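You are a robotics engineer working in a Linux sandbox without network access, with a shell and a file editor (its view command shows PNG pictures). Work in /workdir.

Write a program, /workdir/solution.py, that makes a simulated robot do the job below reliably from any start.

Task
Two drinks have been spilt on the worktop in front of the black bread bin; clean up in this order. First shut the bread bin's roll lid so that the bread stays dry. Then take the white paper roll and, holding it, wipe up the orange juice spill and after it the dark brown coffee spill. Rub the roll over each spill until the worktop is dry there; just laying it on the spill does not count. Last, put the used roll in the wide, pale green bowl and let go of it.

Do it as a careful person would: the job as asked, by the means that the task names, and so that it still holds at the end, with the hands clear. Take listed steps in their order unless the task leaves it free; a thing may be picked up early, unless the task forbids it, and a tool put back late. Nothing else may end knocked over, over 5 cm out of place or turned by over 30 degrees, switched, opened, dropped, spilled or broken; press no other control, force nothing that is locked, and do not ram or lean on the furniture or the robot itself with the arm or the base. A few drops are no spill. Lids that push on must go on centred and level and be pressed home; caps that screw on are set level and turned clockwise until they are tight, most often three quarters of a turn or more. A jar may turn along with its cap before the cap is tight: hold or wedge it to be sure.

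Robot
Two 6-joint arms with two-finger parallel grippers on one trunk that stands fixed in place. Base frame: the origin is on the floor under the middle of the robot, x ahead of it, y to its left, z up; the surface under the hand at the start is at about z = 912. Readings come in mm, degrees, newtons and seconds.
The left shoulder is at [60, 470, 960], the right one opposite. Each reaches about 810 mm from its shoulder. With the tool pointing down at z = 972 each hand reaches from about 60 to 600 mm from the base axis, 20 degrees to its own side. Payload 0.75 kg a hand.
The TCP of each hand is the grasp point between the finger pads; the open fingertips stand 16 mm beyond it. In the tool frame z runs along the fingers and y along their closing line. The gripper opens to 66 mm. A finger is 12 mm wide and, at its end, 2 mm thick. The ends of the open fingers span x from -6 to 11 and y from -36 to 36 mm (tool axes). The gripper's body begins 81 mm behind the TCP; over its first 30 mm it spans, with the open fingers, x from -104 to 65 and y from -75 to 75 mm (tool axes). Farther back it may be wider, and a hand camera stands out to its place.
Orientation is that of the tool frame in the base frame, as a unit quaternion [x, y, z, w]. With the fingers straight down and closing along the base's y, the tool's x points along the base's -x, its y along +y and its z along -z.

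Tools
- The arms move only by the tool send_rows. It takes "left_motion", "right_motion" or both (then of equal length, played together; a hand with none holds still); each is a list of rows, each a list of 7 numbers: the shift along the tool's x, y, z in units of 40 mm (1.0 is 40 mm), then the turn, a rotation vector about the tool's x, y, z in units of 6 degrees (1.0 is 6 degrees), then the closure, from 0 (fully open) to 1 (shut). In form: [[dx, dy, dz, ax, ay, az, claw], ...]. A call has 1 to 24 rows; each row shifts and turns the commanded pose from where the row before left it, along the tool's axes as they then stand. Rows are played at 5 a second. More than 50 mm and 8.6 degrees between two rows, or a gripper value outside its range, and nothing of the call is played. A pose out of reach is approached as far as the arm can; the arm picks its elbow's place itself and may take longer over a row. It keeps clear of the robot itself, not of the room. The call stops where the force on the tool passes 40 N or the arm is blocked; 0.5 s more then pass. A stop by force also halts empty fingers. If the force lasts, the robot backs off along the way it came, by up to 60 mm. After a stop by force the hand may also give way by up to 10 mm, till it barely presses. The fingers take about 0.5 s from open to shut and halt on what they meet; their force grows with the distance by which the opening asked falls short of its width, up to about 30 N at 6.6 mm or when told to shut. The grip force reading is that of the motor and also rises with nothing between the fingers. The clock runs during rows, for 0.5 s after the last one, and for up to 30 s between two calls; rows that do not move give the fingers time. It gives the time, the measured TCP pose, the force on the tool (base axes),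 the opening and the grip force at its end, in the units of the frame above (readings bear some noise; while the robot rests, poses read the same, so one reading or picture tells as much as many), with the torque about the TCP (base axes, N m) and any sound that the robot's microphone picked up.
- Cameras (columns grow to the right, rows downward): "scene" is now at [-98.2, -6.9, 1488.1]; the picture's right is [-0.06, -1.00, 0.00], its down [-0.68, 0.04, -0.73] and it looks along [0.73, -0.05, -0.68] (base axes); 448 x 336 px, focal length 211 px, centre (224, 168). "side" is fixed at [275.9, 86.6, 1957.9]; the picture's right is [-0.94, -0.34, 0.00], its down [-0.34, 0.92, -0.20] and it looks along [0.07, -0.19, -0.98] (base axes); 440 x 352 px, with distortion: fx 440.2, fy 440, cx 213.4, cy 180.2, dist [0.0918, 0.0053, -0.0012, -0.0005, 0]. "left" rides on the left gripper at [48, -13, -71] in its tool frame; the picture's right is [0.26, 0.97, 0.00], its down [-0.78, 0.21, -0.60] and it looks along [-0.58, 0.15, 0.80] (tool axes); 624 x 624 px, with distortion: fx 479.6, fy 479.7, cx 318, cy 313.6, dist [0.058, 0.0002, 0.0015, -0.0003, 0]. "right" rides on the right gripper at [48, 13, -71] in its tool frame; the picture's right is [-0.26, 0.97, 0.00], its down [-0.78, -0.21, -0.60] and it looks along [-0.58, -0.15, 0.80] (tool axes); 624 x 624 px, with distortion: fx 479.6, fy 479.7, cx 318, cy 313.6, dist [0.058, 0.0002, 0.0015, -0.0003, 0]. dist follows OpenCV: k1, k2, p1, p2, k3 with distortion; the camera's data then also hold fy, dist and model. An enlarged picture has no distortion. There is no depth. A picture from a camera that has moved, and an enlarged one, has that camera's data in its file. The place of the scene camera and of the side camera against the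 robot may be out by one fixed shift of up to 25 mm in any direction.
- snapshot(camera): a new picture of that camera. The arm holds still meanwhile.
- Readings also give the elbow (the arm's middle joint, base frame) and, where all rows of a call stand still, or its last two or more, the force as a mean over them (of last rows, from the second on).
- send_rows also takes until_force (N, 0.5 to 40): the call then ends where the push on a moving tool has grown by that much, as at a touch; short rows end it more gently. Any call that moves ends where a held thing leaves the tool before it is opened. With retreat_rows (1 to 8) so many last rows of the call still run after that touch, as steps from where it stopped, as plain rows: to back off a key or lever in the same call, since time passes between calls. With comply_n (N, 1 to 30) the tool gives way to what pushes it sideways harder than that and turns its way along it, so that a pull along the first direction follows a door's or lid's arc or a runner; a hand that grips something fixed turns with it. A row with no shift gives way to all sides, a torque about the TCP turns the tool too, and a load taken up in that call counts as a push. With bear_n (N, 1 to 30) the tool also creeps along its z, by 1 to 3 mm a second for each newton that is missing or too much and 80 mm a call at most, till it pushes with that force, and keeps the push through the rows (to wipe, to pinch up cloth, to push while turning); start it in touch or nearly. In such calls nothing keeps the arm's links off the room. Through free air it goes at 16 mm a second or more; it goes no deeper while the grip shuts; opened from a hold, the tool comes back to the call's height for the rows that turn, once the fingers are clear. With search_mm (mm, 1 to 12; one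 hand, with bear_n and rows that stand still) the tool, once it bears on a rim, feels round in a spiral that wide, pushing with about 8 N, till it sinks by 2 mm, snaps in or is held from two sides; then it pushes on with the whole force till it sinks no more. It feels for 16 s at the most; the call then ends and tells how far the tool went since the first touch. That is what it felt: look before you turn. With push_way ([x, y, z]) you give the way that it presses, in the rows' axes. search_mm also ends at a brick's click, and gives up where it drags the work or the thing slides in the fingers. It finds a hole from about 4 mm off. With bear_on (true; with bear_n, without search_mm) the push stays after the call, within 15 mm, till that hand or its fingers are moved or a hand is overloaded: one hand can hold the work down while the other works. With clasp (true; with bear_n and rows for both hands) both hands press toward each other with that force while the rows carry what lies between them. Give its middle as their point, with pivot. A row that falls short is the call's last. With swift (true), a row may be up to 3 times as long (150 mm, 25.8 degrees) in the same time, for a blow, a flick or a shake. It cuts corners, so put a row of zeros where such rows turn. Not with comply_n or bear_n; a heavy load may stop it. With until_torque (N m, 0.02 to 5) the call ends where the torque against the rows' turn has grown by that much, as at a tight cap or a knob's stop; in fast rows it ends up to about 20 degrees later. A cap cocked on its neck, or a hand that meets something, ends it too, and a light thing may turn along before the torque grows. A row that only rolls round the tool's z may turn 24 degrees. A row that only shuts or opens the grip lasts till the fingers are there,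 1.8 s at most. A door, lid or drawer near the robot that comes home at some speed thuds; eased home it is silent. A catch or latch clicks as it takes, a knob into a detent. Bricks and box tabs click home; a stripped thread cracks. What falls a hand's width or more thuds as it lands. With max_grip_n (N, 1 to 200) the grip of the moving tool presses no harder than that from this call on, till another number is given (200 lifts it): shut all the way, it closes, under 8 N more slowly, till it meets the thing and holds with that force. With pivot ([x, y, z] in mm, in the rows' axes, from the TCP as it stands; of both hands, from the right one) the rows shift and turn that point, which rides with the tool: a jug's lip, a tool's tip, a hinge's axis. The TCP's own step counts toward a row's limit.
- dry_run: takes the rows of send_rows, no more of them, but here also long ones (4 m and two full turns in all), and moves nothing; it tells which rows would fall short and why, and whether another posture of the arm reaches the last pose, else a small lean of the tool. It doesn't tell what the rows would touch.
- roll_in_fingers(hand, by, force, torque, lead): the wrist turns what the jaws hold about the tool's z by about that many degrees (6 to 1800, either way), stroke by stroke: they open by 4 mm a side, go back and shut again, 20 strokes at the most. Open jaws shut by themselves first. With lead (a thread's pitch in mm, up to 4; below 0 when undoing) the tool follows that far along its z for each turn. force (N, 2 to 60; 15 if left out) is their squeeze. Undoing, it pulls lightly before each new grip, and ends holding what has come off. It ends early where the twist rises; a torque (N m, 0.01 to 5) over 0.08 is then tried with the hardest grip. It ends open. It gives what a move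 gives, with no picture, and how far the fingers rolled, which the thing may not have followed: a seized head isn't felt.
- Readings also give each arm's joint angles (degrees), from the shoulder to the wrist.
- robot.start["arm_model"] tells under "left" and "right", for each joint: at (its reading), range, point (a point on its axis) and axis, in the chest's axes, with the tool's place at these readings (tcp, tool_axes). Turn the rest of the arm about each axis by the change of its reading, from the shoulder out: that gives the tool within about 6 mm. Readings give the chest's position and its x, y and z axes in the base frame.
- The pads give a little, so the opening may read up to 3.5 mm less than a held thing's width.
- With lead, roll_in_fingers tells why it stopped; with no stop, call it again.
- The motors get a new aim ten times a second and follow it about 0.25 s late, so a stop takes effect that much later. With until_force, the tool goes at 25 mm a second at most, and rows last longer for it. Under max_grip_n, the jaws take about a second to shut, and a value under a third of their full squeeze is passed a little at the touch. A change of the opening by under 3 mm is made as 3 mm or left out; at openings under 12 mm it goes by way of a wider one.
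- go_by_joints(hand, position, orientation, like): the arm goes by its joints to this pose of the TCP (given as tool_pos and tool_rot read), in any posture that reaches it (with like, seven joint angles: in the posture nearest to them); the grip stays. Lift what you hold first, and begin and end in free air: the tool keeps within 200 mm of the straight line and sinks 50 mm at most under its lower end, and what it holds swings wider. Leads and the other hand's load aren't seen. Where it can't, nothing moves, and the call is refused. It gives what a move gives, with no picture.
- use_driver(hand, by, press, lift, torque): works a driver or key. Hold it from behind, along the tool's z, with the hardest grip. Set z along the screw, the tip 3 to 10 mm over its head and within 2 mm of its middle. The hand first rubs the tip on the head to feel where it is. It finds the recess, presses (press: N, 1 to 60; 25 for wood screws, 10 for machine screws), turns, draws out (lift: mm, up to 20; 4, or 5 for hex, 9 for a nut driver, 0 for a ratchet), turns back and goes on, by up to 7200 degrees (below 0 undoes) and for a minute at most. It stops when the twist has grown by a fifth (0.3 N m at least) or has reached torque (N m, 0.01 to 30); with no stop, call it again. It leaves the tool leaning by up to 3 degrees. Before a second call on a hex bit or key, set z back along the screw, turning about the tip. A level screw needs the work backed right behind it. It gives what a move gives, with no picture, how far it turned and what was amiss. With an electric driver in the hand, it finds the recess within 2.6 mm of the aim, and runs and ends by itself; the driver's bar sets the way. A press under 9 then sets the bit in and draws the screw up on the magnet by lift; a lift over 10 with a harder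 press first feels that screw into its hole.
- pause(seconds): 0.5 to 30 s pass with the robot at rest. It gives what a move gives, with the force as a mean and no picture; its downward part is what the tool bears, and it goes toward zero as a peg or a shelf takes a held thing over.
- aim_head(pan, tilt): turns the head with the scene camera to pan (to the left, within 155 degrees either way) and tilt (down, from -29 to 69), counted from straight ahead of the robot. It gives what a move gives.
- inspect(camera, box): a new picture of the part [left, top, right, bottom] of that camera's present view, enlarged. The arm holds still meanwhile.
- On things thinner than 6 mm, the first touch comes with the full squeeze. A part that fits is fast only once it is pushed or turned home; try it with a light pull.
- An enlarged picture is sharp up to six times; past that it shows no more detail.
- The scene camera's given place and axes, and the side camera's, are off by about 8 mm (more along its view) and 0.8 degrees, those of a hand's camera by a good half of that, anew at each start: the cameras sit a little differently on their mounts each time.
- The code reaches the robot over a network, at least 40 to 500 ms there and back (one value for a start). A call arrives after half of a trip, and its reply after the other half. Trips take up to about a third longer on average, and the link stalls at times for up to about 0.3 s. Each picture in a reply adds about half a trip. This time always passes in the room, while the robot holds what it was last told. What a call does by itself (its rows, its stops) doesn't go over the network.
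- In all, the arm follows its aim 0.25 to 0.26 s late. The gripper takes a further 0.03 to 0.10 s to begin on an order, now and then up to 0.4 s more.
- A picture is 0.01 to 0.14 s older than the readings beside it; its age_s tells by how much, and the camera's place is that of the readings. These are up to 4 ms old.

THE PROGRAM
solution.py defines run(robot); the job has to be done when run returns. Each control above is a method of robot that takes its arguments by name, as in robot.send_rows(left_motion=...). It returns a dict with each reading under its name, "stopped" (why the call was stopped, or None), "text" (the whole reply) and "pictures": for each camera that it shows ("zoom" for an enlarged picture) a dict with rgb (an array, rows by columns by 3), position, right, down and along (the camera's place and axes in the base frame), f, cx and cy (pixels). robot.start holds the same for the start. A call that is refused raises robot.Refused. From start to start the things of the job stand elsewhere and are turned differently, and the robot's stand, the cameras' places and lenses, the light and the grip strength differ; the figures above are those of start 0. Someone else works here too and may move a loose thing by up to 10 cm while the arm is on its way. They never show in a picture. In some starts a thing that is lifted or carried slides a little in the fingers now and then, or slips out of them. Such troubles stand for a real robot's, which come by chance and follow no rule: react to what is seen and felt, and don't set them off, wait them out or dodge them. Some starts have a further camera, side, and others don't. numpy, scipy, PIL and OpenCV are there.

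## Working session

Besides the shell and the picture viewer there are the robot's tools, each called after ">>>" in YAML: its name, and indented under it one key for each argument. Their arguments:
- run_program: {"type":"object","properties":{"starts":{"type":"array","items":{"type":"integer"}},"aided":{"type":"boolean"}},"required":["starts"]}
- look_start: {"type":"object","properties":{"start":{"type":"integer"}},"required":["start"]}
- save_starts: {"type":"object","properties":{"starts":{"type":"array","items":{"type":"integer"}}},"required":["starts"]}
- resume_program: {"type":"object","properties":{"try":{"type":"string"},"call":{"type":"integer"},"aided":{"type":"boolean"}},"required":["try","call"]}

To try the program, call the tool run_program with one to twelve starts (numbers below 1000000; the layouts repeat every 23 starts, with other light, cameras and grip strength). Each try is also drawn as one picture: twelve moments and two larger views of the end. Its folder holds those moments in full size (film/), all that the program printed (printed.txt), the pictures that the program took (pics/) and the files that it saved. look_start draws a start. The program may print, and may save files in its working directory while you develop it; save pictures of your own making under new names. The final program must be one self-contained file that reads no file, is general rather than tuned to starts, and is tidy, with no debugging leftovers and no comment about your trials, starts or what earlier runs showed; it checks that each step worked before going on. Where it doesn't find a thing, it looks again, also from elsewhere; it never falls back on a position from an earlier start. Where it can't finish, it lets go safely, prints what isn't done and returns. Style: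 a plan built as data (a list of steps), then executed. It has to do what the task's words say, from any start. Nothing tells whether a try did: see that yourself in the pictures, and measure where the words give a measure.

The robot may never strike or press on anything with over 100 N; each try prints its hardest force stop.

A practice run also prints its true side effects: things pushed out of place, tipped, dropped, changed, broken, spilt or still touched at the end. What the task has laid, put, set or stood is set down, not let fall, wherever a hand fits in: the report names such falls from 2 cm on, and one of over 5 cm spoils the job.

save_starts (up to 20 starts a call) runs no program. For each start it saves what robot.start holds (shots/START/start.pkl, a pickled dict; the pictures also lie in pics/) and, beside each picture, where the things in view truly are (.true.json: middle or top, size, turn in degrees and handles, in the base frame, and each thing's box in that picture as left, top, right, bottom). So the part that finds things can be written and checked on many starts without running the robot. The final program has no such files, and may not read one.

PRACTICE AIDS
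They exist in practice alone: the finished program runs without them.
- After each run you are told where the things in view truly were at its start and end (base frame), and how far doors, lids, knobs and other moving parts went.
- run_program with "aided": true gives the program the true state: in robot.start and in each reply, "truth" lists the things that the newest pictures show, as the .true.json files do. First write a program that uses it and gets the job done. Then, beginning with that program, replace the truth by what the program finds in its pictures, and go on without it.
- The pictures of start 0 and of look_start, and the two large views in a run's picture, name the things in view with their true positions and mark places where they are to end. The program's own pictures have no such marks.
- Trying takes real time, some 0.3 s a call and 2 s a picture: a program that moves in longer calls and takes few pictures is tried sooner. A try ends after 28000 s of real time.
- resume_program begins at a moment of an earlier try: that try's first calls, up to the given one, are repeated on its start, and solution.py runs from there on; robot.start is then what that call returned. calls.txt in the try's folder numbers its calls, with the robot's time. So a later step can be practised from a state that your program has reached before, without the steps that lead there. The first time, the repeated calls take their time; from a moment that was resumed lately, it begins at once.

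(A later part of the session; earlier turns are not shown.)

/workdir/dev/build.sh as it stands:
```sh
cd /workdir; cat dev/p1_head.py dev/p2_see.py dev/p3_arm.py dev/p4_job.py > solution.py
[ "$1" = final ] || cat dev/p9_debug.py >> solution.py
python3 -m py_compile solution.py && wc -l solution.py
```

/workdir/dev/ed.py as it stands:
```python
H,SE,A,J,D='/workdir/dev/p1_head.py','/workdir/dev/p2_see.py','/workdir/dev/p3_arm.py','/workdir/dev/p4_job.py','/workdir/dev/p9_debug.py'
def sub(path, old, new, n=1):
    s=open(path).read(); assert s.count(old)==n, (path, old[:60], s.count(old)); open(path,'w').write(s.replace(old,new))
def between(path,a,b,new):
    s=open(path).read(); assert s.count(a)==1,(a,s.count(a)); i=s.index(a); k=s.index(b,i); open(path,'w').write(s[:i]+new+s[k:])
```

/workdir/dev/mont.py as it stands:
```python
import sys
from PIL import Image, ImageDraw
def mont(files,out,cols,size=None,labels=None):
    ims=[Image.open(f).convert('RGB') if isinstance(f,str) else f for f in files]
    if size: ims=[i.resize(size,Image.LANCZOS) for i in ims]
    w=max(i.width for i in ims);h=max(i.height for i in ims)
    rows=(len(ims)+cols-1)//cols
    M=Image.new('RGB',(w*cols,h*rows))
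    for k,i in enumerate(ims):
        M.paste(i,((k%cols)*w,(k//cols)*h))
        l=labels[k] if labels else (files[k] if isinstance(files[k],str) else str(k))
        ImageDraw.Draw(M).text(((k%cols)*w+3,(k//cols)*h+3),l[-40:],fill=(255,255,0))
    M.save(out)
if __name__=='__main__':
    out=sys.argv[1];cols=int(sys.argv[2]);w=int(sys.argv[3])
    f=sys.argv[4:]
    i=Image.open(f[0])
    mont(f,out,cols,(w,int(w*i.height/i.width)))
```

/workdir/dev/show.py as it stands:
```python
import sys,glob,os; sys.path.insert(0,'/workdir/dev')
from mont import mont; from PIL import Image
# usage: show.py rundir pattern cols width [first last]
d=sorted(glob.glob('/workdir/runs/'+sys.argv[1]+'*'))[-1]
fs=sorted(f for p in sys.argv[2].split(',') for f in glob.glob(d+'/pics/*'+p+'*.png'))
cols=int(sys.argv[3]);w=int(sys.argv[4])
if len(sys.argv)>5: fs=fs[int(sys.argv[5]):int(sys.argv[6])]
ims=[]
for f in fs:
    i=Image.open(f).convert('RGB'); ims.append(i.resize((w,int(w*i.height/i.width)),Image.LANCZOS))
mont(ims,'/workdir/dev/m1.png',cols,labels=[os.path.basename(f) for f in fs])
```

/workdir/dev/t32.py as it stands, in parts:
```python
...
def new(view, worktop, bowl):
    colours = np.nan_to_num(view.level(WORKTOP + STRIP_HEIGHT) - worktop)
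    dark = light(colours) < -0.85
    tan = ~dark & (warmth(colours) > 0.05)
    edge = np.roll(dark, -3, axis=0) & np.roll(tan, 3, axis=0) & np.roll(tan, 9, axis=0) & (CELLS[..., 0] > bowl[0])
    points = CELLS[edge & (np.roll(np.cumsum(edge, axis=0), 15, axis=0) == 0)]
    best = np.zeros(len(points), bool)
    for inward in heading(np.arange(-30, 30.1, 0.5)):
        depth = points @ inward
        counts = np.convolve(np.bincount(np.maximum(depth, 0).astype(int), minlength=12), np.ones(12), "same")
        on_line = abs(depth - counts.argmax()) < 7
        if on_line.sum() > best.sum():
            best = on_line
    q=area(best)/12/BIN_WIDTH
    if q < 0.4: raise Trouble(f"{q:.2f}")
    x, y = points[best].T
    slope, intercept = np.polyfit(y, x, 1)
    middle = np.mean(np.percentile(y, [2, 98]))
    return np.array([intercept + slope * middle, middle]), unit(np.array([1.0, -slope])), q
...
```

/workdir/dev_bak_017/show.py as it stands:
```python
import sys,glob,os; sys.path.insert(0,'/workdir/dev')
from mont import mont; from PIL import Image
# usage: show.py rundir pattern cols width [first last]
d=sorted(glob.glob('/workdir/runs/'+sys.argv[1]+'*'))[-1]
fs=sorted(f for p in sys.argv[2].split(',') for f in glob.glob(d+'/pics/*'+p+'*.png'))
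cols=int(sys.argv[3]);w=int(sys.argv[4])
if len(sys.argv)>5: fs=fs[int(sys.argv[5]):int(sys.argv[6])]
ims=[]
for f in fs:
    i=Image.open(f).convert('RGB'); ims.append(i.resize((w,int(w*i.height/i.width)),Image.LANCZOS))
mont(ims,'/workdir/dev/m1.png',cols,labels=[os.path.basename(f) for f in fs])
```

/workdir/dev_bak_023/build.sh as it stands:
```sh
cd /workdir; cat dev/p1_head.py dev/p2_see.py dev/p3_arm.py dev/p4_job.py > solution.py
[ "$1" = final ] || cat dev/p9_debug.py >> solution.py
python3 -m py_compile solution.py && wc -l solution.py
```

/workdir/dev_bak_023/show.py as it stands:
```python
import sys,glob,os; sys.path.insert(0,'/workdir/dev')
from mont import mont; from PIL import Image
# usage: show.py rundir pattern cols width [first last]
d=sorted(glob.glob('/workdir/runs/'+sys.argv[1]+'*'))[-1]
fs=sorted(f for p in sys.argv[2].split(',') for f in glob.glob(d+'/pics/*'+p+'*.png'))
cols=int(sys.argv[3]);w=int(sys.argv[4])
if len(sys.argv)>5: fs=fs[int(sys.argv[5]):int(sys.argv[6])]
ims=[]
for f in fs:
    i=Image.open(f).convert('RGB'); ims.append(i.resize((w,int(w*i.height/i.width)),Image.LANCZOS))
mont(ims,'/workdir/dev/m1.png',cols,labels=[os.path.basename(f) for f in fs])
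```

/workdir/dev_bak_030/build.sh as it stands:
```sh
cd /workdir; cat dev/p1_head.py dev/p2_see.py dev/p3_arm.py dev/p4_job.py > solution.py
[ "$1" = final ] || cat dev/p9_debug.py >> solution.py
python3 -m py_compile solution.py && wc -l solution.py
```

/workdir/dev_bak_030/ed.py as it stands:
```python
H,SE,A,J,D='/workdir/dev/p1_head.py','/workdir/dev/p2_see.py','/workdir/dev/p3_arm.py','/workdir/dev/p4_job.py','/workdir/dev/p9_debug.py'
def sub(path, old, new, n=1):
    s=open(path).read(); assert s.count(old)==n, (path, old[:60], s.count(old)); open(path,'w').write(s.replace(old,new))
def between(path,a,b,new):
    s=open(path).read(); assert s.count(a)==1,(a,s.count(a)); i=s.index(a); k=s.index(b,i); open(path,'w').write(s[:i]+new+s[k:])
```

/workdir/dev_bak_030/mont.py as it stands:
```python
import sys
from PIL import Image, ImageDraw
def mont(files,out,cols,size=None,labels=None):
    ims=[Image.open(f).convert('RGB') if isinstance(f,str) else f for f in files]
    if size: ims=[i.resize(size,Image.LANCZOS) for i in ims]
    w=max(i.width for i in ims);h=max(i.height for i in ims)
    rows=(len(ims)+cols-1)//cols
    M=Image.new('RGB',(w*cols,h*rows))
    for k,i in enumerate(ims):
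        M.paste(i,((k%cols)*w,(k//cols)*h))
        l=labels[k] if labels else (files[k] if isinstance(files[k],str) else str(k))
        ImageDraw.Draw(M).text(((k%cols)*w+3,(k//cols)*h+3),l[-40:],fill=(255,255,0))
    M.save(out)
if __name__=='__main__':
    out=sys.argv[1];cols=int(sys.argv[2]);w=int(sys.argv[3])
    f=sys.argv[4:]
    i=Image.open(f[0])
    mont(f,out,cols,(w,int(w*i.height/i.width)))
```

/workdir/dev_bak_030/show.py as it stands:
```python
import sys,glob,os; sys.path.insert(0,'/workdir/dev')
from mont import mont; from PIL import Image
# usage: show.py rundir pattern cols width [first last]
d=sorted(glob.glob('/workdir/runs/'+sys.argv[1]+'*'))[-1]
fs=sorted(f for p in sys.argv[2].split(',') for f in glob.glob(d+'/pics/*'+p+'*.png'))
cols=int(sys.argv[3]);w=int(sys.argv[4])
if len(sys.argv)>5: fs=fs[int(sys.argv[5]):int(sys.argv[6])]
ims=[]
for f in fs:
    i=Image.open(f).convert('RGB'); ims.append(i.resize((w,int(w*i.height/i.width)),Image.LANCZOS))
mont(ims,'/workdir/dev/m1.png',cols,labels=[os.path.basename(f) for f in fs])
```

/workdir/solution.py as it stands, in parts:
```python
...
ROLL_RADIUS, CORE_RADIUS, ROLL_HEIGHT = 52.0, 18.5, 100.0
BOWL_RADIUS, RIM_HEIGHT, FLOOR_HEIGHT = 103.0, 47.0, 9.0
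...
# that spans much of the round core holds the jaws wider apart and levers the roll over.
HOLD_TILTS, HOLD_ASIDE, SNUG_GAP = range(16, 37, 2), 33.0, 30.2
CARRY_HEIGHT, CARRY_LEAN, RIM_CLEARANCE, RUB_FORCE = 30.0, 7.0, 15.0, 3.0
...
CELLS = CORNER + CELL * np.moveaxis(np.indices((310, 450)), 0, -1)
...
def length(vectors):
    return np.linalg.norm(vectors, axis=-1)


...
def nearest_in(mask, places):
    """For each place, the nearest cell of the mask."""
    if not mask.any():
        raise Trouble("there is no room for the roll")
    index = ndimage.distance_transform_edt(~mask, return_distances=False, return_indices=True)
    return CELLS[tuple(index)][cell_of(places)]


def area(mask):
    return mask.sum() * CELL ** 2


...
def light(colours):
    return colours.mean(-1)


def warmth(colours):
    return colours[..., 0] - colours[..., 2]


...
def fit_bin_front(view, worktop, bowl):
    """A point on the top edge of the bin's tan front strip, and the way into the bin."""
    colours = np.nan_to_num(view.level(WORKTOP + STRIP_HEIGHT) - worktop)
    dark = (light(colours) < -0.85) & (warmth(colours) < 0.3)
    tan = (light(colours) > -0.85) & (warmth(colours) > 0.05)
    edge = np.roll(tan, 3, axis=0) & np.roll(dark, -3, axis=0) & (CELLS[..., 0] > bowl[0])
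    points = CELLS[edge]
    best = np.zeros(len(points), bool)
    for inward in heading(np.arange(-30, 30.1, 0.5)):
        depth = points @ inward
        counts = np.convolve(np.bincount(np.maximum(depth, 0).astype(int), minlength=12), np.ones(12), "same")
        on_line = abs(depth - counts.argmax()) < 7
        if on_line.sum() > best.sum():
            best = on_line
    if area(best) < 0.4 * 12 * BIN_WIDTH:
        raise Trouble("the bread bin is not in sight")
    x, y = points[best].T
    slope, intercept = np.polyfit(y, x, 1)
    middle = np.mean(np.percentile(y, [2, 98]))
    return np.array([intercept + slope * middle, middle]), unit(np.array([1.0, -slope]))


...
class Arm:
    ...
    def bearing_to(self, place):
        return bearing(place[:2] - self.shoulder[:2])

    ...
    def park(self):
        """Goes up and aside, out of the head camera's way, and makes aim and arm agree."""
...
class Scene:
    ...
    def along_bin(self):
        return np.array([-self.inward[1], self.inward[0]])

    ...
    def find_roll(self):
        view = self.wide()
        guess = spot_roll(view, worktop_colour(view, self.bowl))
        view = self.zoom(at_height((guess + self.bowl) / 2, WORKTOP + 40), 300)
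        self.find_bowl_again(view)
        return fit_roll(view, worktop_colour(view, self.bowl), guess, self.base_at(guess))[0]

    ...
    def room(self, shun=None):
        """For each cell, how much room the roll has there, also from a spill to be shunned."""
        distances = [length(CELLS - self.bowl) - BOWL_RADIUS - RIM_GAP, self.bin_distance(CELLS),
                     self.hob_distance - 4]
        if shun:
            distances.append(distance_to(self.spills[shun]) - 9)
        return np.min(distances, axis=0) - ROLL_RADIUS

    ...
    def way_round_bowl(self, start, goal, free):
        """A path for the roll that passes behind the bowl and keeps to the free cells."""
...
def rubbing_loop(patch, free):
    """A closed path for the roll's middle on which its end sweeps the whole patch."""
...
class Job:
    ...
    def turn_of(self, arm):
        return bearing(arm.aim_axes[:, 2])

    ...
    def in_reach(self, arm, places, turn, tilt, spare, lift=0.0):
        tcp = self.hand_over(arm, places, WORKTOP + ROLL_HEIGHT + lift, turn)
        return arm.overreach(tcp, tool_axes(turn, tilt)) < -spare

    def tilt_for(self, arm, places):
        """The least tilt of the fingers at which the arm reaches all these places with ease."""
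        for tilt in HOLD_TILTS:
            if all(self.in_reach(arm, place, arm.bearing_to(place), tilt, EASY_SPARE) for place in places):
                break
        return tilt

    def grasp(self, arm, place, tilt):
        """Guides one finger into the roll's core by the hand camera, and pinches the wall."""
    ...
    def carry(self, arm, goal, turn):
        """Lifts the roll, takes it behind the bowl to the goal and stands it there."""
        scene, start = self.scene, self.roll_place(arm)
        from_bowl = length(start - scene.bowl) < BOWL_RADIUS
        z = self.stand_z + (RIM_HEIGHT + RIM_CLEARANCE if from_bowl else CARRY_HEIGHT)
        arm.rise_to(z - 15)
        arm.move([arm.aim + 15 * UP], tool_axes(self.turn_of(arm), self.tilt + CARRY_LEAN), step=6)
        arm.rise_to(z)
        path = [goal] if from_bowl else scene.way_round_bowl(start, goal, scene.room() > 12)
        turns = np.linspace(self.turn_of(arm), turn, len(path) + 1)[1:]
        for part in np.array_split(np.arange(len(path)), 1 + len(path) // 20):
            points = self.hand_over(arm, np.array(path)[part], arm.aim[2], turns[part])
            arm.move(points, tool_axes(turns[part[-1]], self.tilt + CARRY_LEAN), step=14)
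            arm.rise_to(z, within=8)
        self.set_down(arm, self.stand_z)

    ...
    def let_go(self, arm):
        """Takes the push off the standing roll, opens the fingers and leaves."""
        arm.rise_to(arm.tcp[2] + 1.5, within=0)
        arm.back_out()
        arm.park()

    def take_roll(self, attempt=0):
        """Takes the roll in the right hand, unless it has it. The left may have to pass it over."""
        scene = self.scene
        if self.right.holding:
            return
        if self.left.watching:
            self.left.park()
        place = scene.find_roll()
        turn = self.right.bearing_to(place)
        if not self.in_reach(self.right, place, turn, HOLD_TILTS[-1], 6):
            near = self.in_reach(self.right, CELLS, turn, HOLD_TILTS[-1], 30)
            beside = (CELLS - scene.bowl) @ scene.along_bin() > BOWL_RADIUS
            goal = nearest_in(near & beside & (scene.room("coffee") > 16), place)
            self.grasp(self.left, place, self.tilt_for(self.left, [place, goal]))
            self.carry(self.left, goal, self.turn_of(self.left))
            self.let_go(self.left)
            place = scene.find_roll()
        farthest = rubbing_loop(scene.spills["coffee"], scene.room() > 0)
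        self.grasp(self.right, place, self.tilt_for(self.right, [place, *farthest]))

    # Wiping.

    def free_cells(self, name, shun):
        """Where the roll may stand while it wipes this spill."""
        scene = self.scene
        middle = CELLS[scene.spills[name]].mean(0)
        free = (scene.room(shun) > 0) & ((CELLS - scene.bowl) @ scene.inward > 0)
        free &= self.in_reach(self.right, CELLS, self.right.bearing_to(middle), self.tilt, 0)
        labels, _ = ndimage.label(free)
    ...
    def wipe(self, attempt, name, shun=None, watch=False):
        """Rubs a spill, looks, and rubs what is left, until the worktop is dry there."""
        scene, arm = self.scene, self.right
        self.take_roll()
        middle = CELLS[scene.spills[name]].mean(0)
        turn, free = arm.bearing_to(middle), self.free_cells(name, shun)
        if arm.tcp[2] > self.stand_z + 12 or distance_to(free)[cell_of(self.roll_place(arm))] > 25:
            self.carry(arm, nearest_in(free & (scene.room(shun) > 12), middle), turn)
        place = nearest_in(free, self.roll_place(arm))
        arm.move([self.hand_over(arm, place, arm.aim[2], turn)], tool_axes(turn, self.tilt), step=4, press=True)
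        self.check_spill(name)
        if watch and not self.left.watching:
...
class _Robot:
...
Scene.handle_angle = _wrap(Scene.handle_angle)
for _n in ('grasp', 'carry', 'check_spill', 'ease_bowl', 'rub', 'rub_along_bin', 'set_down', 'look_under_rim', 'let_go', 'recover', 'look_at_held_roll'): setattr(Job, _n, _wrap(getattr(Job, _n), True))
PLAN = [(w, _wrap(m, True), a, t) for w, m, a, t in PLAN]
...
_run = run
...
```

```bash
cd /workdir; grep -c "slipped" runs/0[23]*/printed.txt | grep -v ":0"; ls -d runs/0[23]* | wc -l; grep -h "upright" runs/0[23]*/printed.txt | sort | uniq -c; python3 dev/lg.py 034_start134 36 75 | cut -c1-200; python3 dev/show.py 034_start128 zoom 3 520 4 13
```

```text
runs/024_start31/printed.txt:1
runs/034_start128/printed.txt:2
runs/034_start134/printed.txt:1
74
 36 r 4 tcp [527 5 1017] aim [527 4 1025] F [-9 -11 0] gap 30.4 
< fit_roll [496 17] 0 
< grasp off [8 12] z 1017 bowl [375 -182] front [643 -192] -0 {j15988 c12260} 
< take_roll off [8 12] z 1017 bowl [375 -182] front [643 -192] -0 {j15988 c12260} 
> wipe 0 
> carry right [498 -306] 21 
 38 r 2 tcp [528 3 1024] aim [527 4 1040] F [-24 -26 -12] gap 29.6 
 39 r 1 tcp [528 4 1033] aim [527 4 1047] F [-21 -22 -10] gap 29.6 
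 40 r 3 tcp [532 8 1023] aim [527 4 1062] F [28 28 7] gap 29.6 
 41 r 3 tcp [532 7 1051] aim [527 4 1085] F [-24 -24 -13] gap 29.6 
 42 r 10 tcp [587 -56 1036] aim [589 -106 1085] F [-26 -21 -11] gap 0.0 ['stopped in row 8 (right hand): the held thing left the tool; the commanded pose is now the measu
!!!! wipe up the juice: the roll slipped out 
<run_path>.Trouble: the roll slipped out 
> recover 
 43 r 4 tcp [586 -55 1036] aim [587 -56 1036] F [-9 -7 -2] gap 65.9 
 44 r 8 tcp [568 -69 1061] aim [564 -75 1083] F [26 19 7] gap 65.9 
 45 r 17 tcp [300 -470 1189] aim [300 -470 1190] F [10 0 11] gap 65.9 
 46 r 0 tcp [299 -470 1187] aim [300 -470 1190] F [-6 -1 -11] gap 65.9 
 47 l 3 tcp [302 470 1189] aim [300 470 1190] F [8 -2 10] gap 65.9 
 48 l 0 tcp [303 470 1185] aim [300 470 1190] F [9 2 10] gap 65.9 
< recover off [8 12] z 1017 bowl [375 -182] front [643 -192] -0 {j15988 c12260} 
> wipe 1 
< fit_roll [536 -26] 0 
> grasp right [536 -26] 36 
 51 r 17 tcp [513 -76 1093] aim [514 -79 1102] F [8 9 9] gap 65.9 
< fit_core [545 -3 1013] 
 53 r 6 tcp [540 -53 1058] aim [541 -52 1069] F [-23 -22 -12] gap 65.9 
< fit_core [546 -7 1015] 
 55 r 3 tcp [552 -43 1039] aim [554 -43 1052] F [-25 -22 -11] gap 65.9 
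< fit_core [549 -7 1013] 
 57 r 9 tcp [569 -33 1016] aim [571 -34 1027] F [-27 -21 -8] gap 65.9 
 58 r 4 tcp [570 -31 1016] aim [571 -34 1027] F [20 18 14] gap 29.3 
< fit_roll [538 -30] 6 
< grasp off [12 24] z 1016 bowl [375 -182] front [643 -192] -0 {j15988 c12260} 
> carry right [498 -306] 21 
 60 r 2 tcp [567 -35 1028] aim [569 -36 1042] F [-24 -19 -10] gap 29.3 
 61 r 3 tcp [569 -33 1019] aim [569 -36 1057] F [28 26 6] gap 29.1 
 62 r 4 tcp [568 -35 1070] aim [569 -36 1084] F [-26 -22 -13] gap 29.1 
 63 r 9 tcp [589 -62 1049] aim [591 -137 1084] F [-27 -21 -12] gap 29.1 ['stops so far: 1 the hardest at 40 N' 'stopped in row 5 (right hand): the force on the tool passe
!!!! wipe up the juice: stopped: stopped in row 5 (right hand): the force on the tool passed its limit at 40 N (the readings are from after the stop); the commanded pose 
<run_path>.Trouble: stopped: stopped in row 5 (right hand): the force on the tool passed its limit at 40 N (the readings are from after the stop); the commanded pose is n
> recover 
 64 l 1 tcp [302 470 1185] aim [300 470 1190] F [-2 -1 -4] gap 65.9 ['stops so far: 1 the hardest at 40 N'] 
 65 l 0 tcp [301 470 1184] aim [300 470 1190] F [3 1 1] gap 65.9 ['stops so far: 1 the hardest at 40 N'] 
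< recover off [12 24] z 1016 bowl [375 -182] front [643 -192] -0 {j15988 c12260} 
> wipe 2 
> carry right [498 -306] 21 
 66 r 3 tcp [590 -59 1035] aim [589 -62 1064] F [-27 -19 -11] gap 29.1 ['stops so far: 2 the hardest at 40 N' 'stopped in row 3 (right hand): the force on the tool passed
!!!! wipe up the juice: stopped: stopped in row 3 (right hand): the force on the tool passed its limit at 40 N (the readings are from after the stop); the commanded pose 
<run_path>.Trouble: stopped: stopped in row 3 (right hand): the force on the tool passed its limit at 40 N (the readings are from after the stop); the commanded pose is n
> recover 
 67 l 1 tcp [301 470 1185] aim [300 470 1190] F [-2 -1 -3] gap 65.9 ['stops so far: 2 the hardest at 40 N'] 
 68 l 0 tcp [301 470 1185] aim [300 470 1190] F [-0 0 -4] gap 65.9 ['stops so far: 2 the hardest at 40 N'] 
< recover off [12 24] z 1016 bowl [375 -182] front [643 -192] -0 {j15988 c12260} 
> wipe 3 
> carry right [498 -306] 21 
 69 r 3 tcp [593 -57 1026] aim [590 -59 1050] F [-15 -12 -7] gap 29.1 ['stops so far: 3 the hardest at 40 N' 'stopped in row 3 (right hand): the force on the tool passed 
!!!! wipe up the juice: stopped: stopped in row 3 (right hand): the force on the tool passed its limit at 40 N (the readings are from after the stop); the commanded pose 
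<run_path>.Trouble: stopped: stopped in row 3 (right hand): the force on the tool passed its limit at 40 N (the readings are from after the stop); the commanded pose is n
> recover 
 70 l 1 tcp [301 470 1185] aim [300 470 1190] F [-2 -1 -3] gap 65.9 ['stops so far: 3 the hardest at 40 N'] 
 71 l 0 tcp [301 470 1185] aim [300 470 1190] F [0 -0 -3] gap 65.9 ['stops so far: 3 the hardest at 40 N'] 
< recover off [12 24] z 1016 bowl [375 -182] front [643 -192] -0 {j15988 c12260} 
> wipe 4 
> carry right [498 -306] 21 
 72 r 1 tcp [592 -58 1030] aim [593 -57 1031] F [-24 -18 -11] gap 29.1 ['stops so far: 3 the hardest at 40 N'] 
 73 r 3 tcp [594 -56 1027] aim [593 -57 1046] F [28 22 6] gap 29.1 ['stops so far: 3 the hardest at 40 N'] 
 74 r 3 tcp [592 -58 1062] aim [593 -57 1065] F [-23 -17 -13] gap 29.1 ['stops so far: 3 the hardest at 40 N'] 
 75 r 8 tcp [593 -155 1047] aim [591 -158 1065] F [23 14 6] gap 29.1 ['stops so far: 3 the hardest at 40 N'] 
```

View /workdir/dev/m1.png

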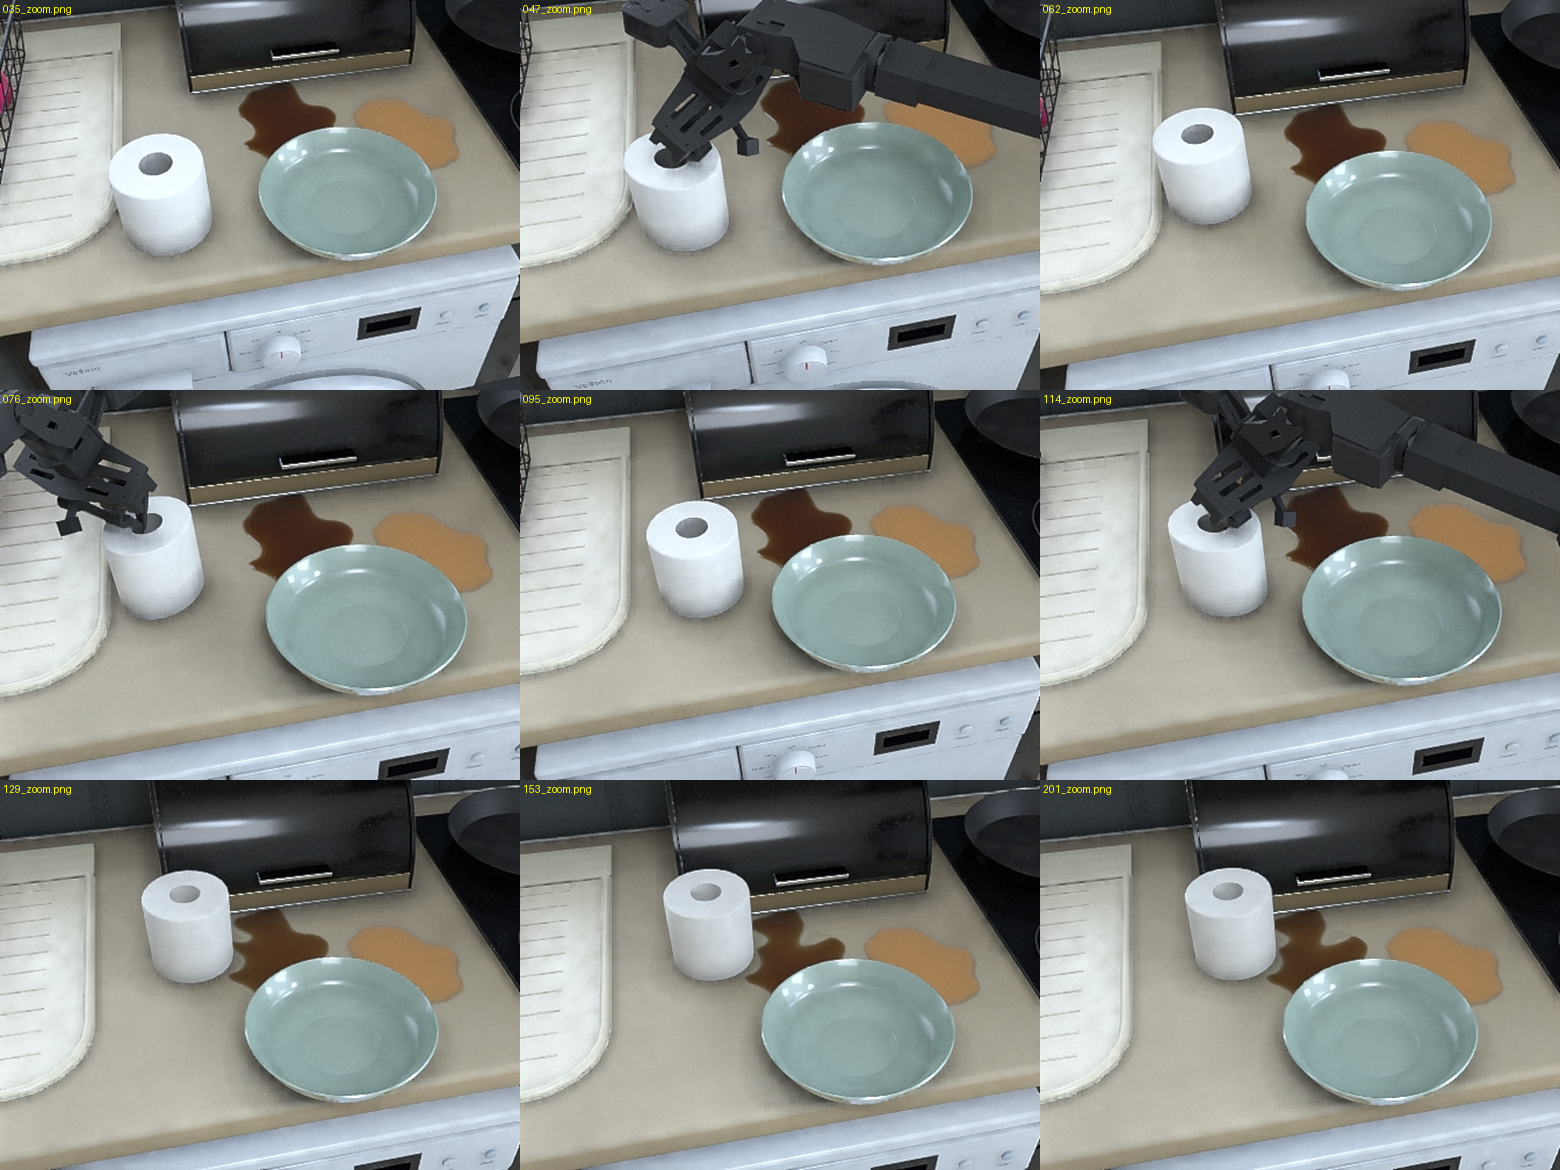

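```bash
cd /workdir; cp -r dev dev_bak_034; cd dev; python3 - <<'E'
from ed import *
between(SE,'    dark = (light(colours) < -0.85) & (warmth(colours) < 0.3)','    best = np.zeros(len(points), bool)','''    dark = light(colours) < -0.85
    tan = ~dark & (warmth(colours) > 0.05) & (CELLS[..., 0] > bowl[0])
    edge = np.roll(dark, -3, axis=0) & np.roll(tan, 3, axis=0) & np.roll(tan, 9, axis=0)
    behind_another = np.roll(np.cumsum(edge, axis=0), 15, axis=0) > 0       # such as the bread's crust
    points = CELLS[edge & ~behind_another]
''')
sub(SE,'area(best) < 0.4 * 12','area(best) < 0.33 * 12')
sub(H,'HOLD_TILTS, HOLD_ASIDE, SNUG_GAP = range(16, 37, 2), 33.0, 30.2','HOLD_TILTS, FETCH_TILT, HOLD_ASIDE, SNUG_GAP = range(16, 37, 2), 50, 33.0, 30.2')
sub(J,'''        path = [goal] if from_bowl else scene.way_round_bowl(start, goal, scene.room() > 12)
''','''        close_by = (scene.room() > 12) & (length(CELLS - scene.bowl) < BOWL_RADIUS + ROLL_RADIUS + 30)
        path = [goal] if from_bowl or length(goal - start) < 100 else scene.way_round_bowl(start, goal, close_by)
''')
between(J,'    def take_roll(self, attempt=0):','    # Wiping.','''    def fetch(self, place):
        """The nearer hand stands a far-off roll where the right hand reaches it with ease."""
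        scene = self.scene
        near = self.in_reach(self.right, CELLS, self.right.bearing_to(place), HOLD_TILTS[-1], 30)
        beside = (CELLS - scene.bowl) @ scene.along_bin() > BOWL_RADIUS
        goal = nearest_in(near & beside & (scene.room("coffee") > 16), place)
        arm = min(self.left, self.right, key=lambda arm: length(place + self.offset - arm.shoulder[:2]))
        tilt = self.tilt_for(arm, [place, goal])
        while tilt < FETCH_TILT and not self.in_reach(arm, place, arm.bearing_to(place), tilt, 14):
            tilt += 2
        self.grasp(arm, place, tilt)
        self.carry(arm, goal, self.turn_of(arm))
        self.let_go(arm)

    def take_roll(self, attempt=0):
        """Takes the roll in the right hand, unless it has it."""
        scene, arm = self.scene, self.right
        if arm.holding:
            return
        if self.left.watching:
            self.left.park()
        place = scene.find_roll()
        if not self.in_reach(arm, place, arm.bearing_to(place), HOLD_TILTS[-1], 6):
            self.fetch(place)
            place = scene.find_roll()
        farthest = rubbing_loop(scene.spills["coffee"], scene.room() > 0)
        self.grasp(arm, place, self.tilt_for(arm, [place, *farthest]))

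''')
sub(D,"for _n in ('grasp',","for _n in ('fetch', 'grasp',")
E
cd ..; bash dev/build.sh; sed -n 100,112p runs/034_start128/calls.txt | cut -c1-150; cat >> solution.py <<'E'
PLAN = [PLAN[0], PLAN[3], ("carry", lambda job, attempt: job.carry(job.right, nearest_in(job.free_cells("juice", "coffee") & (job.scene.room("coffee") > 12), CELLS[job.scene.spills["juice"]].mean(0)), 21), {}, 1)]
def run(robot): _run(_Robot(robot))
E
```

```text
1241 solution.py
100 139.8 s send_rows
101 141.6 s send_rows
102 143.8 s send_rows
103 147.7 s send_rows
104 148.6 s go_by_joints
105 149.4 s send_rows
106 150.2 s go_by_joints
107 150.3 s snapshot
108 150.6 s inspect
109 154.9 s send_rows
110 155.0 s snapshot
111 157.7 s send_rows
112 159.2 s send_rows
```

>>> resume_program:
  try: "034_start128"
  call: 106
  aided: true

```text
start 128: the program ran to its end; ended at 227 s after 57 calls; force stops 0; side effects: toilet roll4 is still touched; toilet roll4 was laid on the spill, not wiped over it; picture: runs/035_start128/film.png
truly, at the start (base frame, mm): bread bin roll middle [822.0, -175.0, 1076.0], turned to 48.0 degrees (shut 0.0, open 68.0); toilet roll middle [415.0, 44.0, 962.0], turned -92.0 degrees; pasta bowl4 top [390.0, -170.0, 919.0], turned 0.0 degrees; checked tea towel middle [418.0, 390.0, 982.0], its own corners [[427.0, 264.0, 931.0], [443.0, 476.0, 920.0], [399.0, 515.0, 969.0], [411.0, 284.0, 941.0]], 25% lying open; pasta bowl middle [390.0, -170.0, 935.0], turned 0.0 degrees; food tub middle [535.0, 463.0, 978.0], turned 0.0 degrees; food tub middle [535.0, 465.0, 961.0], turned 0.0 degrees; glass middle [588.0, 303.0, 978.0], turned 0.0 degrees; washing machine power button middle [299.0, -289.0, 776.0], slid to -0.0 (shut 0.0, open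 2.0); dish rack middle [627.0, 395.0, 976.0], turned 0.0 degrees; washing machine start button middle [299.0, -344.0, 776.0], slid to -0.0 (shut 0.0, open 2.0); washing machine program dial middle [291.0, -66.0, 776.0], turned to -0.0 degrees (shut 0.0, open 315.0); mixing bowl middle [700.0, 467.0, 983.0], turned 0.0 degrees
truly, at the end (base frame, mm): bread bin roll middle [720.0, -175.0, 1037.0], turned to -0.0 degrees (shut 0.0, open 68.0); toilet roll middle [527.0, -282.0, 969.0], turned 137.0 degrees; pasta bowl4 top [390.0, -170.0, 919.0], turned 0.0 degrees; pasta bowl middle [390.0, -170.0, 935.0], turned 0.0 degrees; checked tea towel middle [418.0, 390.0, 982.0], its own corners [[427.0, 264.0, 931.0], [443.0, 476.0, 920.0], [399.0, 515.0, 969.0], [411.0, 284.0, 941.0]], 25% lying open; slice of bread middle [789.0, -235.0, 925.0]; large frying pan middle [642.0, -530.0, 954.0], turned 154.0 degrees; bread bin middle [789.0, -175.0, 1005.0], turned -90.0 degrees; food tub middle [535.0, 463.0, 978.0], turned 0.0 degrees; food tub middle [535.0, 465.0, 961.0], turned 0.0 degrees; washing machine start button middle [299.0, -344.0, 776.0], slid to -0.0 (shut 0.0, open 2.0); slice of bread middle [789.0, -95.0, 925.0]; glass middle [588.0, 303.0, 978.0], turned 0.0 degrees; oven function knob middle [318.0, -550.0, 788.0], turned to 0.0 degrees (shut 0.0, open 270.0); washing machine program dial middle [291.0, -66.0, 776.0], turned to -0.0 degrees (shut 0.0, open 315.0); right wall socket switch middle [916.0, -228.0, 1174.0], turned to 7.0 degrees (shut -7.0, open 7.0)
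truly, parts that move: bread bin roll turns from 0 (shut) to 68 (open) degrees: 48 at the start, -0 to 48.9 on the way, -0 at the end; washing machine power button slides from 0 (shut) to 2 (open) mm: -0 at the start, -0 to -0 on the way, -0 at the end; washing machine start button slides from 0 (shut) to 2 (open) mm: -0 at the start, -0 to -0 on the way, -0 at the end; washing machine program dial turns from 0 (shut) to 315 (open) degrees: -0 at the start, -0 to -0 on the way, -0 at the end; oven function knob turns from 0 (shut) to 270 (open) degrees: 0 at the start, 0 to 0 on the way, 0 at the end; oven temperature knob turns from 0 (shut) to 260 (open) degrees: 0 at the start, 0 to 0 on the way, 0 at the end; washing machine soap drawer slides from 0 (shut) to 200 (open) mm: 0 at the start, 0 to 0 on the way, 0 at the end; left wall socket switch turns from -7 (shut) to 7 (open) degrees: 7 at the start, 7 to 7 on the way, 7 at the end
take the paper roll: the finger does not go into the core
Done.
```

```bash
cd /workdir; ls runs/035_start128 runs/035_start128/pics; cat runs/035_start128/calls.txt | tail -60 | awk '{printf "%s:%s ", $1,$4}'; python3 dev/show.py 035_start128 zoom,right 4 400 | tail -1
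```

```text
runs/035_start128:
calls.txt
film
film.png
log.txt
pics
printed.txt
solution.py

runs/035_start128/pics:
133_scene.json
133_scene.png
135_scene.json
135_scene.png
136_zoom.json
136_zoom.png
137_scene.json
137_scene.png
138_zoom.json
138_zoom.png
139_scene.json
139_scene.png
140_zoom.json
140_zoom.png
142_right.json
142_right.png
144_right.json
144_right.png
148_right.json
148_right.png
160_scene.json
160_scene.png
161_zoom.json
161_zoom.png
163_right.json
163_right.png
166_right.json
166_right.png
168_right.json
168_right.png
182_zoom.json
182_zoom.png
104:go_by_joints 105:send_rows 106:go_by_joints 107:send_rows 108:go_by_joints 109:aim_head 110:snapshot 111:aim_head 112:snapshot 113:inspect 114:snapshot 115:inspect 116:snapshot 117:inspect 118:send_rows 119:snapshot 120:send_rows 121:snapshot 122:send_rows 123:send_rows 124:snapshot 125:send_rows 126:send_rows 127:send_rows 128:send_rows 129:send_rows 130:send_rows 131:send_rows 132:go_by_joints 133:send_rows 134:go_by_joints 135:snapshot 136:inspect 137:send_rows 138:snapshot 139:send_rows 140:send_rows 141:snapshot 142:send_rows 143:snapshot 144:send_rows 145:send_rows 146:send_rows 147:send_rows 148:send_rows 149:send_rows 150:send_rows 151:send_rows 152:send_rows 153:send_rows 154:send_rows 155:inspect 156:send_rows 157:send_rows 158:send_rows 159:send_rows 160:send_rows 161:send_rows 162:send_rows 163:send_rows 
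```

View /workdir/dev/m1.png

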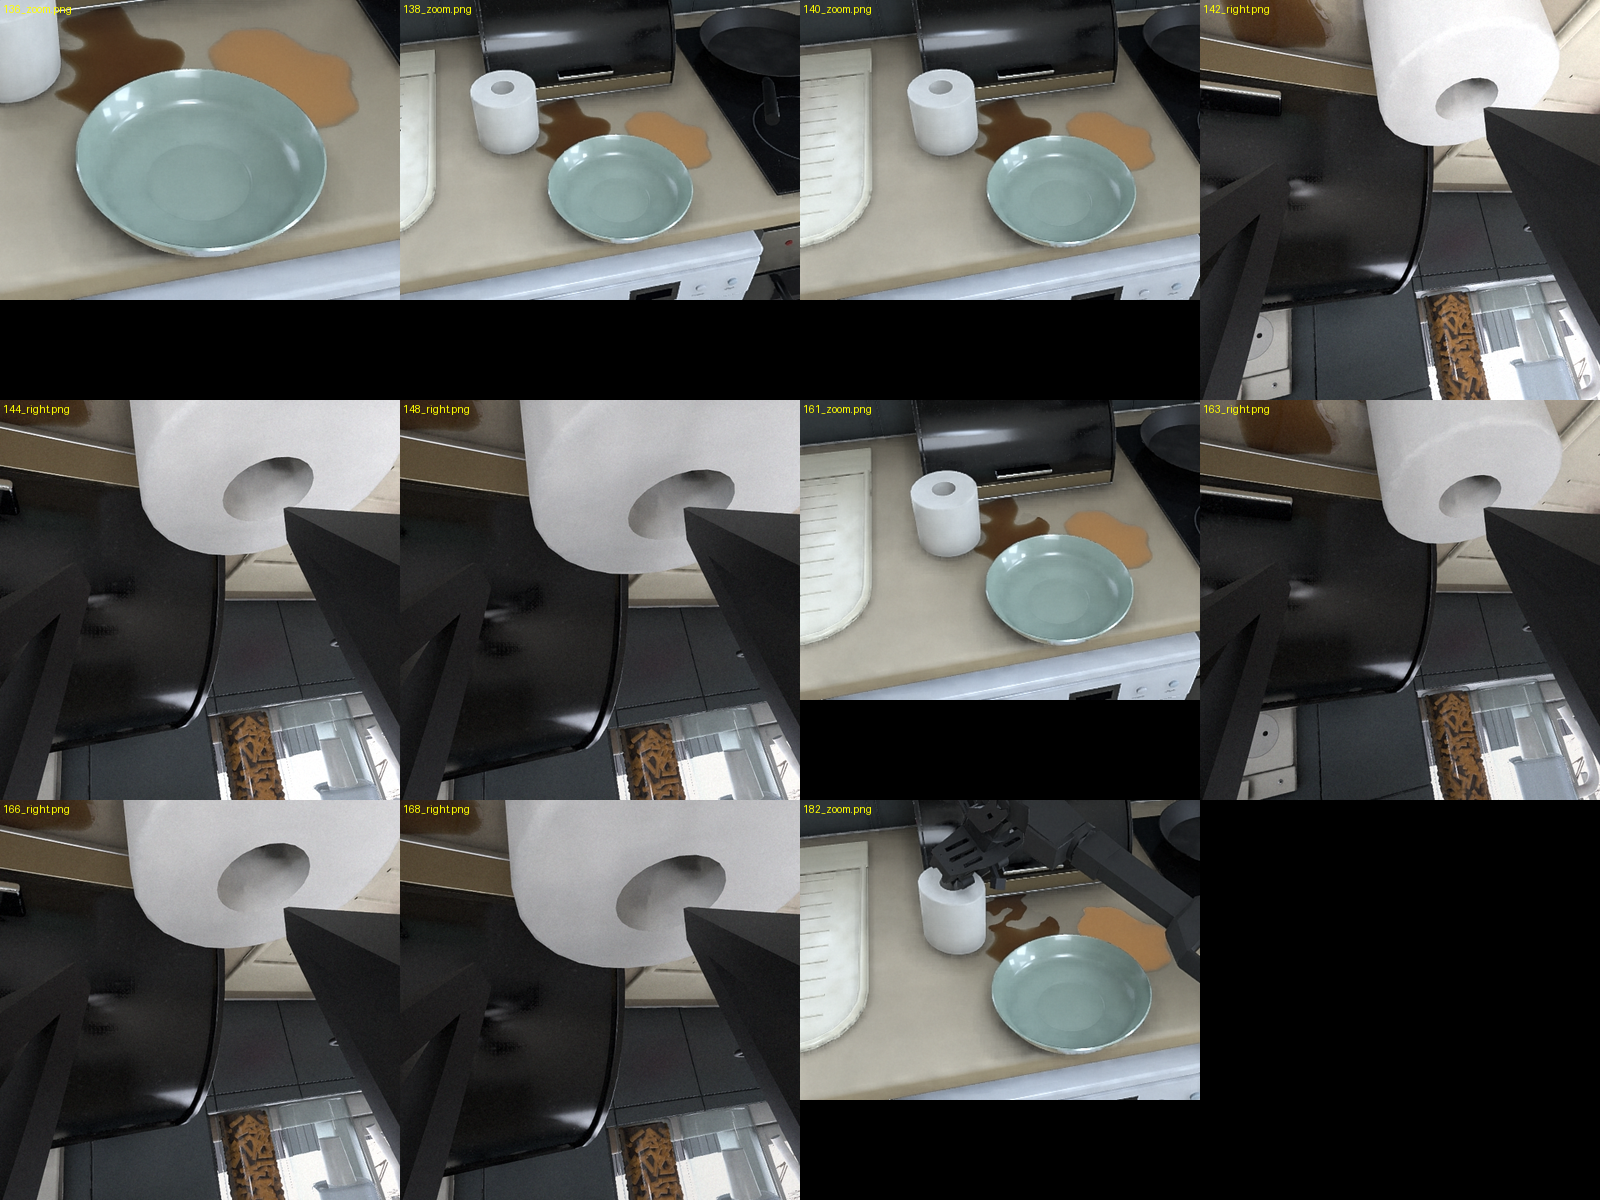

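```bash
cd /workdir; python3 dev/lg.py 035_start128 | cut -c1-170
```

```text
> look_round 0 
 1 r 1 tcp [300 -469 1189] aim [300 -470 1190] F [-8 1 -13] gap 65.5 
 2 r 0 tcp [300 -469 1189] aim [300 -470 1190] F [2 -0 9] gap 65.5 
 3 t[582 -25 962]0,173 p[390 -170 935]0,0
< look_round off [0 0] z bowl [371 -179] front [644 -231] -0 {j11440 c10976} 
> take_roll 0 
< fit_roll [565 -40] 0 
> grasp right [565 -40] 36 
 12 r 16 tcp [532 -101 1096] aim [531 -104 1102] F [6 6 7] gap 65.5 
< fit_core [580 -21 1021] 
 14 r 7 tcp [571 -69 1064] aim [572 -69 1074] F [-25 -20 -12] gap 65.5 
< fit_core [580 -22 1020] 
 16 r 3 tcp [580 -62 1047] aim [582 -62 1056] F [-16 -11 -5] gap 65.5 
 17 r 1 tcp [583 -62 1046] aim [583 -63 1055] F [-22 -17 -9] gap 65.5 
< fit_core [580 -24 1021] 
 19 r 9 tcp [591 -56 1024] aim [591 -57 1032] F [-16 -12 -5] gap 65.5 
 20 r 3 tcp [591 -56 1024] aim [592 -57 1031] F [-5 -3 2] gap 65.5 
 21 r 3 tcp [591 -56 1024] aim [592 -57 1030] F [0 0 5] gap 65.5 
 22 r 3 tcp [592 -55 1020] aim [593 -57 1029] F [-12 -9 -2] gap 65.5 
!!!! take the paper roll: the finger does not go into the core 
<run_path>.Trouble: the finger does not go into the core 
> recover 
 23 r 4 tcp [592 -56 1020] aim [593 -57 1029] F [-10 -8 -1] gap 65.5 
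 24 r 8 tcp [575 -70 1043] aim [570 -73 1077] F [16 12 1] gap 65.5 
 25 r 17 tcp [303 -467 1185] aim [300 -470 1190] F [10 1 10] gap 65.5 
 26 r 0 tcp [303 -469 1185] aim [300 -470 1190] F [6 1 4] gap 65.5 
 27 l 1 tcp [301 470 1186] aim [300 470 1190] F [3 -2 0] gap 65.8 
 28 l 0 tcp [301 470 1186] aim [300 470 1190] F [1 1 1] gap 65.8 
< recover off [0 0] z bowl [373 -179] front [644 -231] -0 {j11440 c10976} 
> take_roll 1 
 29 t[574 -30 962]0,174 p[390 -170 935]0,0
< fit_roll [557 -46] 0 
> grasp right [557 -46] 36 
 31 r 16 tcp [525 -110 1098] aim [524 -110 1102] F [3 3 7] gap 65.5 
< fit_core [573 -26 1020] 
 33 r 7 tcp [564 -73 1061] aim [564 -71 1071] F [-25 -19 -12] gap 65.5 
 34 r 1 tcp [566 -71 1066] aim [566 -70 1076] F [-25 -21 -12] gap 65.5 
< fit_core [573 -28 1021] 
 36 r 3 tcp [577 -62 1048] aim [577 -63 1058] F [-25 -19 -11] gap 65.5 
< fit_core [573 -29 1021] 
 38 r 9 tcp [590 -56 1025] aim [591 -57 1033] F [5 5 6] gap 65.5 
 39 r 4 tcp [591 -56 1022] aim [591 -57 1033] F [19 15 12] gap 28.8 
 40 r 4 tcp [590 -57 1023] aim [591 -57 1033] F [-18 -15 -5] gap 59.8 
 41 r 1 tcp [592 -56 1011] aim [591 -57 1029] F [24 18 10] gap 59.8 
 42 r 4 tcp [590 -56 1014] aim [591 -57 1029] F [20 16 13] gap 32.2 
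 43 r 4 tcp [590 -56 1013] aim [591 -57 1029] F [13 9 6] gap 59.3 
 44 r 1 tcp [589 -57 1025] aim [590 -58 1035] F [-23 -19 -8] gap 59.3 
 45 r 4 tcp [590 -56 1025] aim [590 -58 1035] F [1 1 3] gap 27.8 
 46 r 4 tcp [589 -57 1033] aim [590 -58 1035] F [-20 -16 -8] gap 59.8 
 47 r 2 tcp [592 -56 1010] aim [590 -58 1023] F [27 20 17] gap 59.8 
 48 r 4 tcp [588 -55 1013] aim [590 -58 1023] F [0 2 4] gap 31.0 
 49 t[577 -37 965]4,152 p[390 -170 935]0,0
< fit_roll [555 -59] 6 
< grasp off [14 30] z 1013 bowl [373 -179] front [644 -231] -0 {j11440 c10976} 
< take_roll off [14 30] z 1013 bowl [373 -179] front [644 -231] -0 {j11440 c10976} 
> carry right [504 -308] 21 
 50 r 2 tcp [588 -57 1026] aim [589 -59 1038] F [-24 -17 -7] gap 31.0 
 51 r 3 tcp [590 -56 1017] aim [589 -59 1053] F [27 23 7] gap 31.2 
 52 r 4 tcp [588 -58 1067] aim [589 -59 1080] F [-26 -20 -13] gap 31.2 
 53 r 9 tcp [590 -147 1049] aim [586 -149 1080] F [25 15 5] gap 31.0 
 54 r 7 tcp [582 -230 1052] aim [578 -233 1080] F [22 9 4] gap 31.2 
 55 r 7 tcp [532 -306 1059] aim [529 -308 1080] F [17 5 2] gap 30.7 
> set_down right 1013 
 56 r 7 tcp [528 -309 1033] aim [529 -308 1038] F [-6 -1 -0] gap 30.7 
 57 r 11 B tcp [530 -308 1017] aim [529 -308 1038] F [0 -1 6] gap 30.7 
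< set_down off [14 30] z 1013 bowl [373 -179] front [644 -231] -0 {j11440 c10976} 
< carry off [14 30] z 1013 bowl [373 -179] front [644 -231] -0 {j11440 c10976} 
!!!! Done 
```

```bash
cd /workdir/dev; python3 - <<'E'
from ed import *
sub(J,'def take_roll(self, attempt=0):','def take_roll(self, attempt):')
sub(J,'if not self.in_reach(arm, place, arm.bearing_to(place), HOLD_TILTS[-1], 6):','if not self.in_reach(arm, place, arm.bearing_to(place), HOLD_TILTS[-1], 20 if attempt % 2 else 6):')
sub(J,'self.take_roll()','self.take_roll(attempt)',2)
E
cd ..; bash dev/build.sh;  cat >> solution.py <<'E'
PLAN = [PLAN[0], ("o", lambda job, attempt: setattr(job, "offset", np.array([22., 26.])), {}, 1), PLAN[3]]
def run(robot): _run(_Robot(robot))
E
```

```text
1241 solution.py
```

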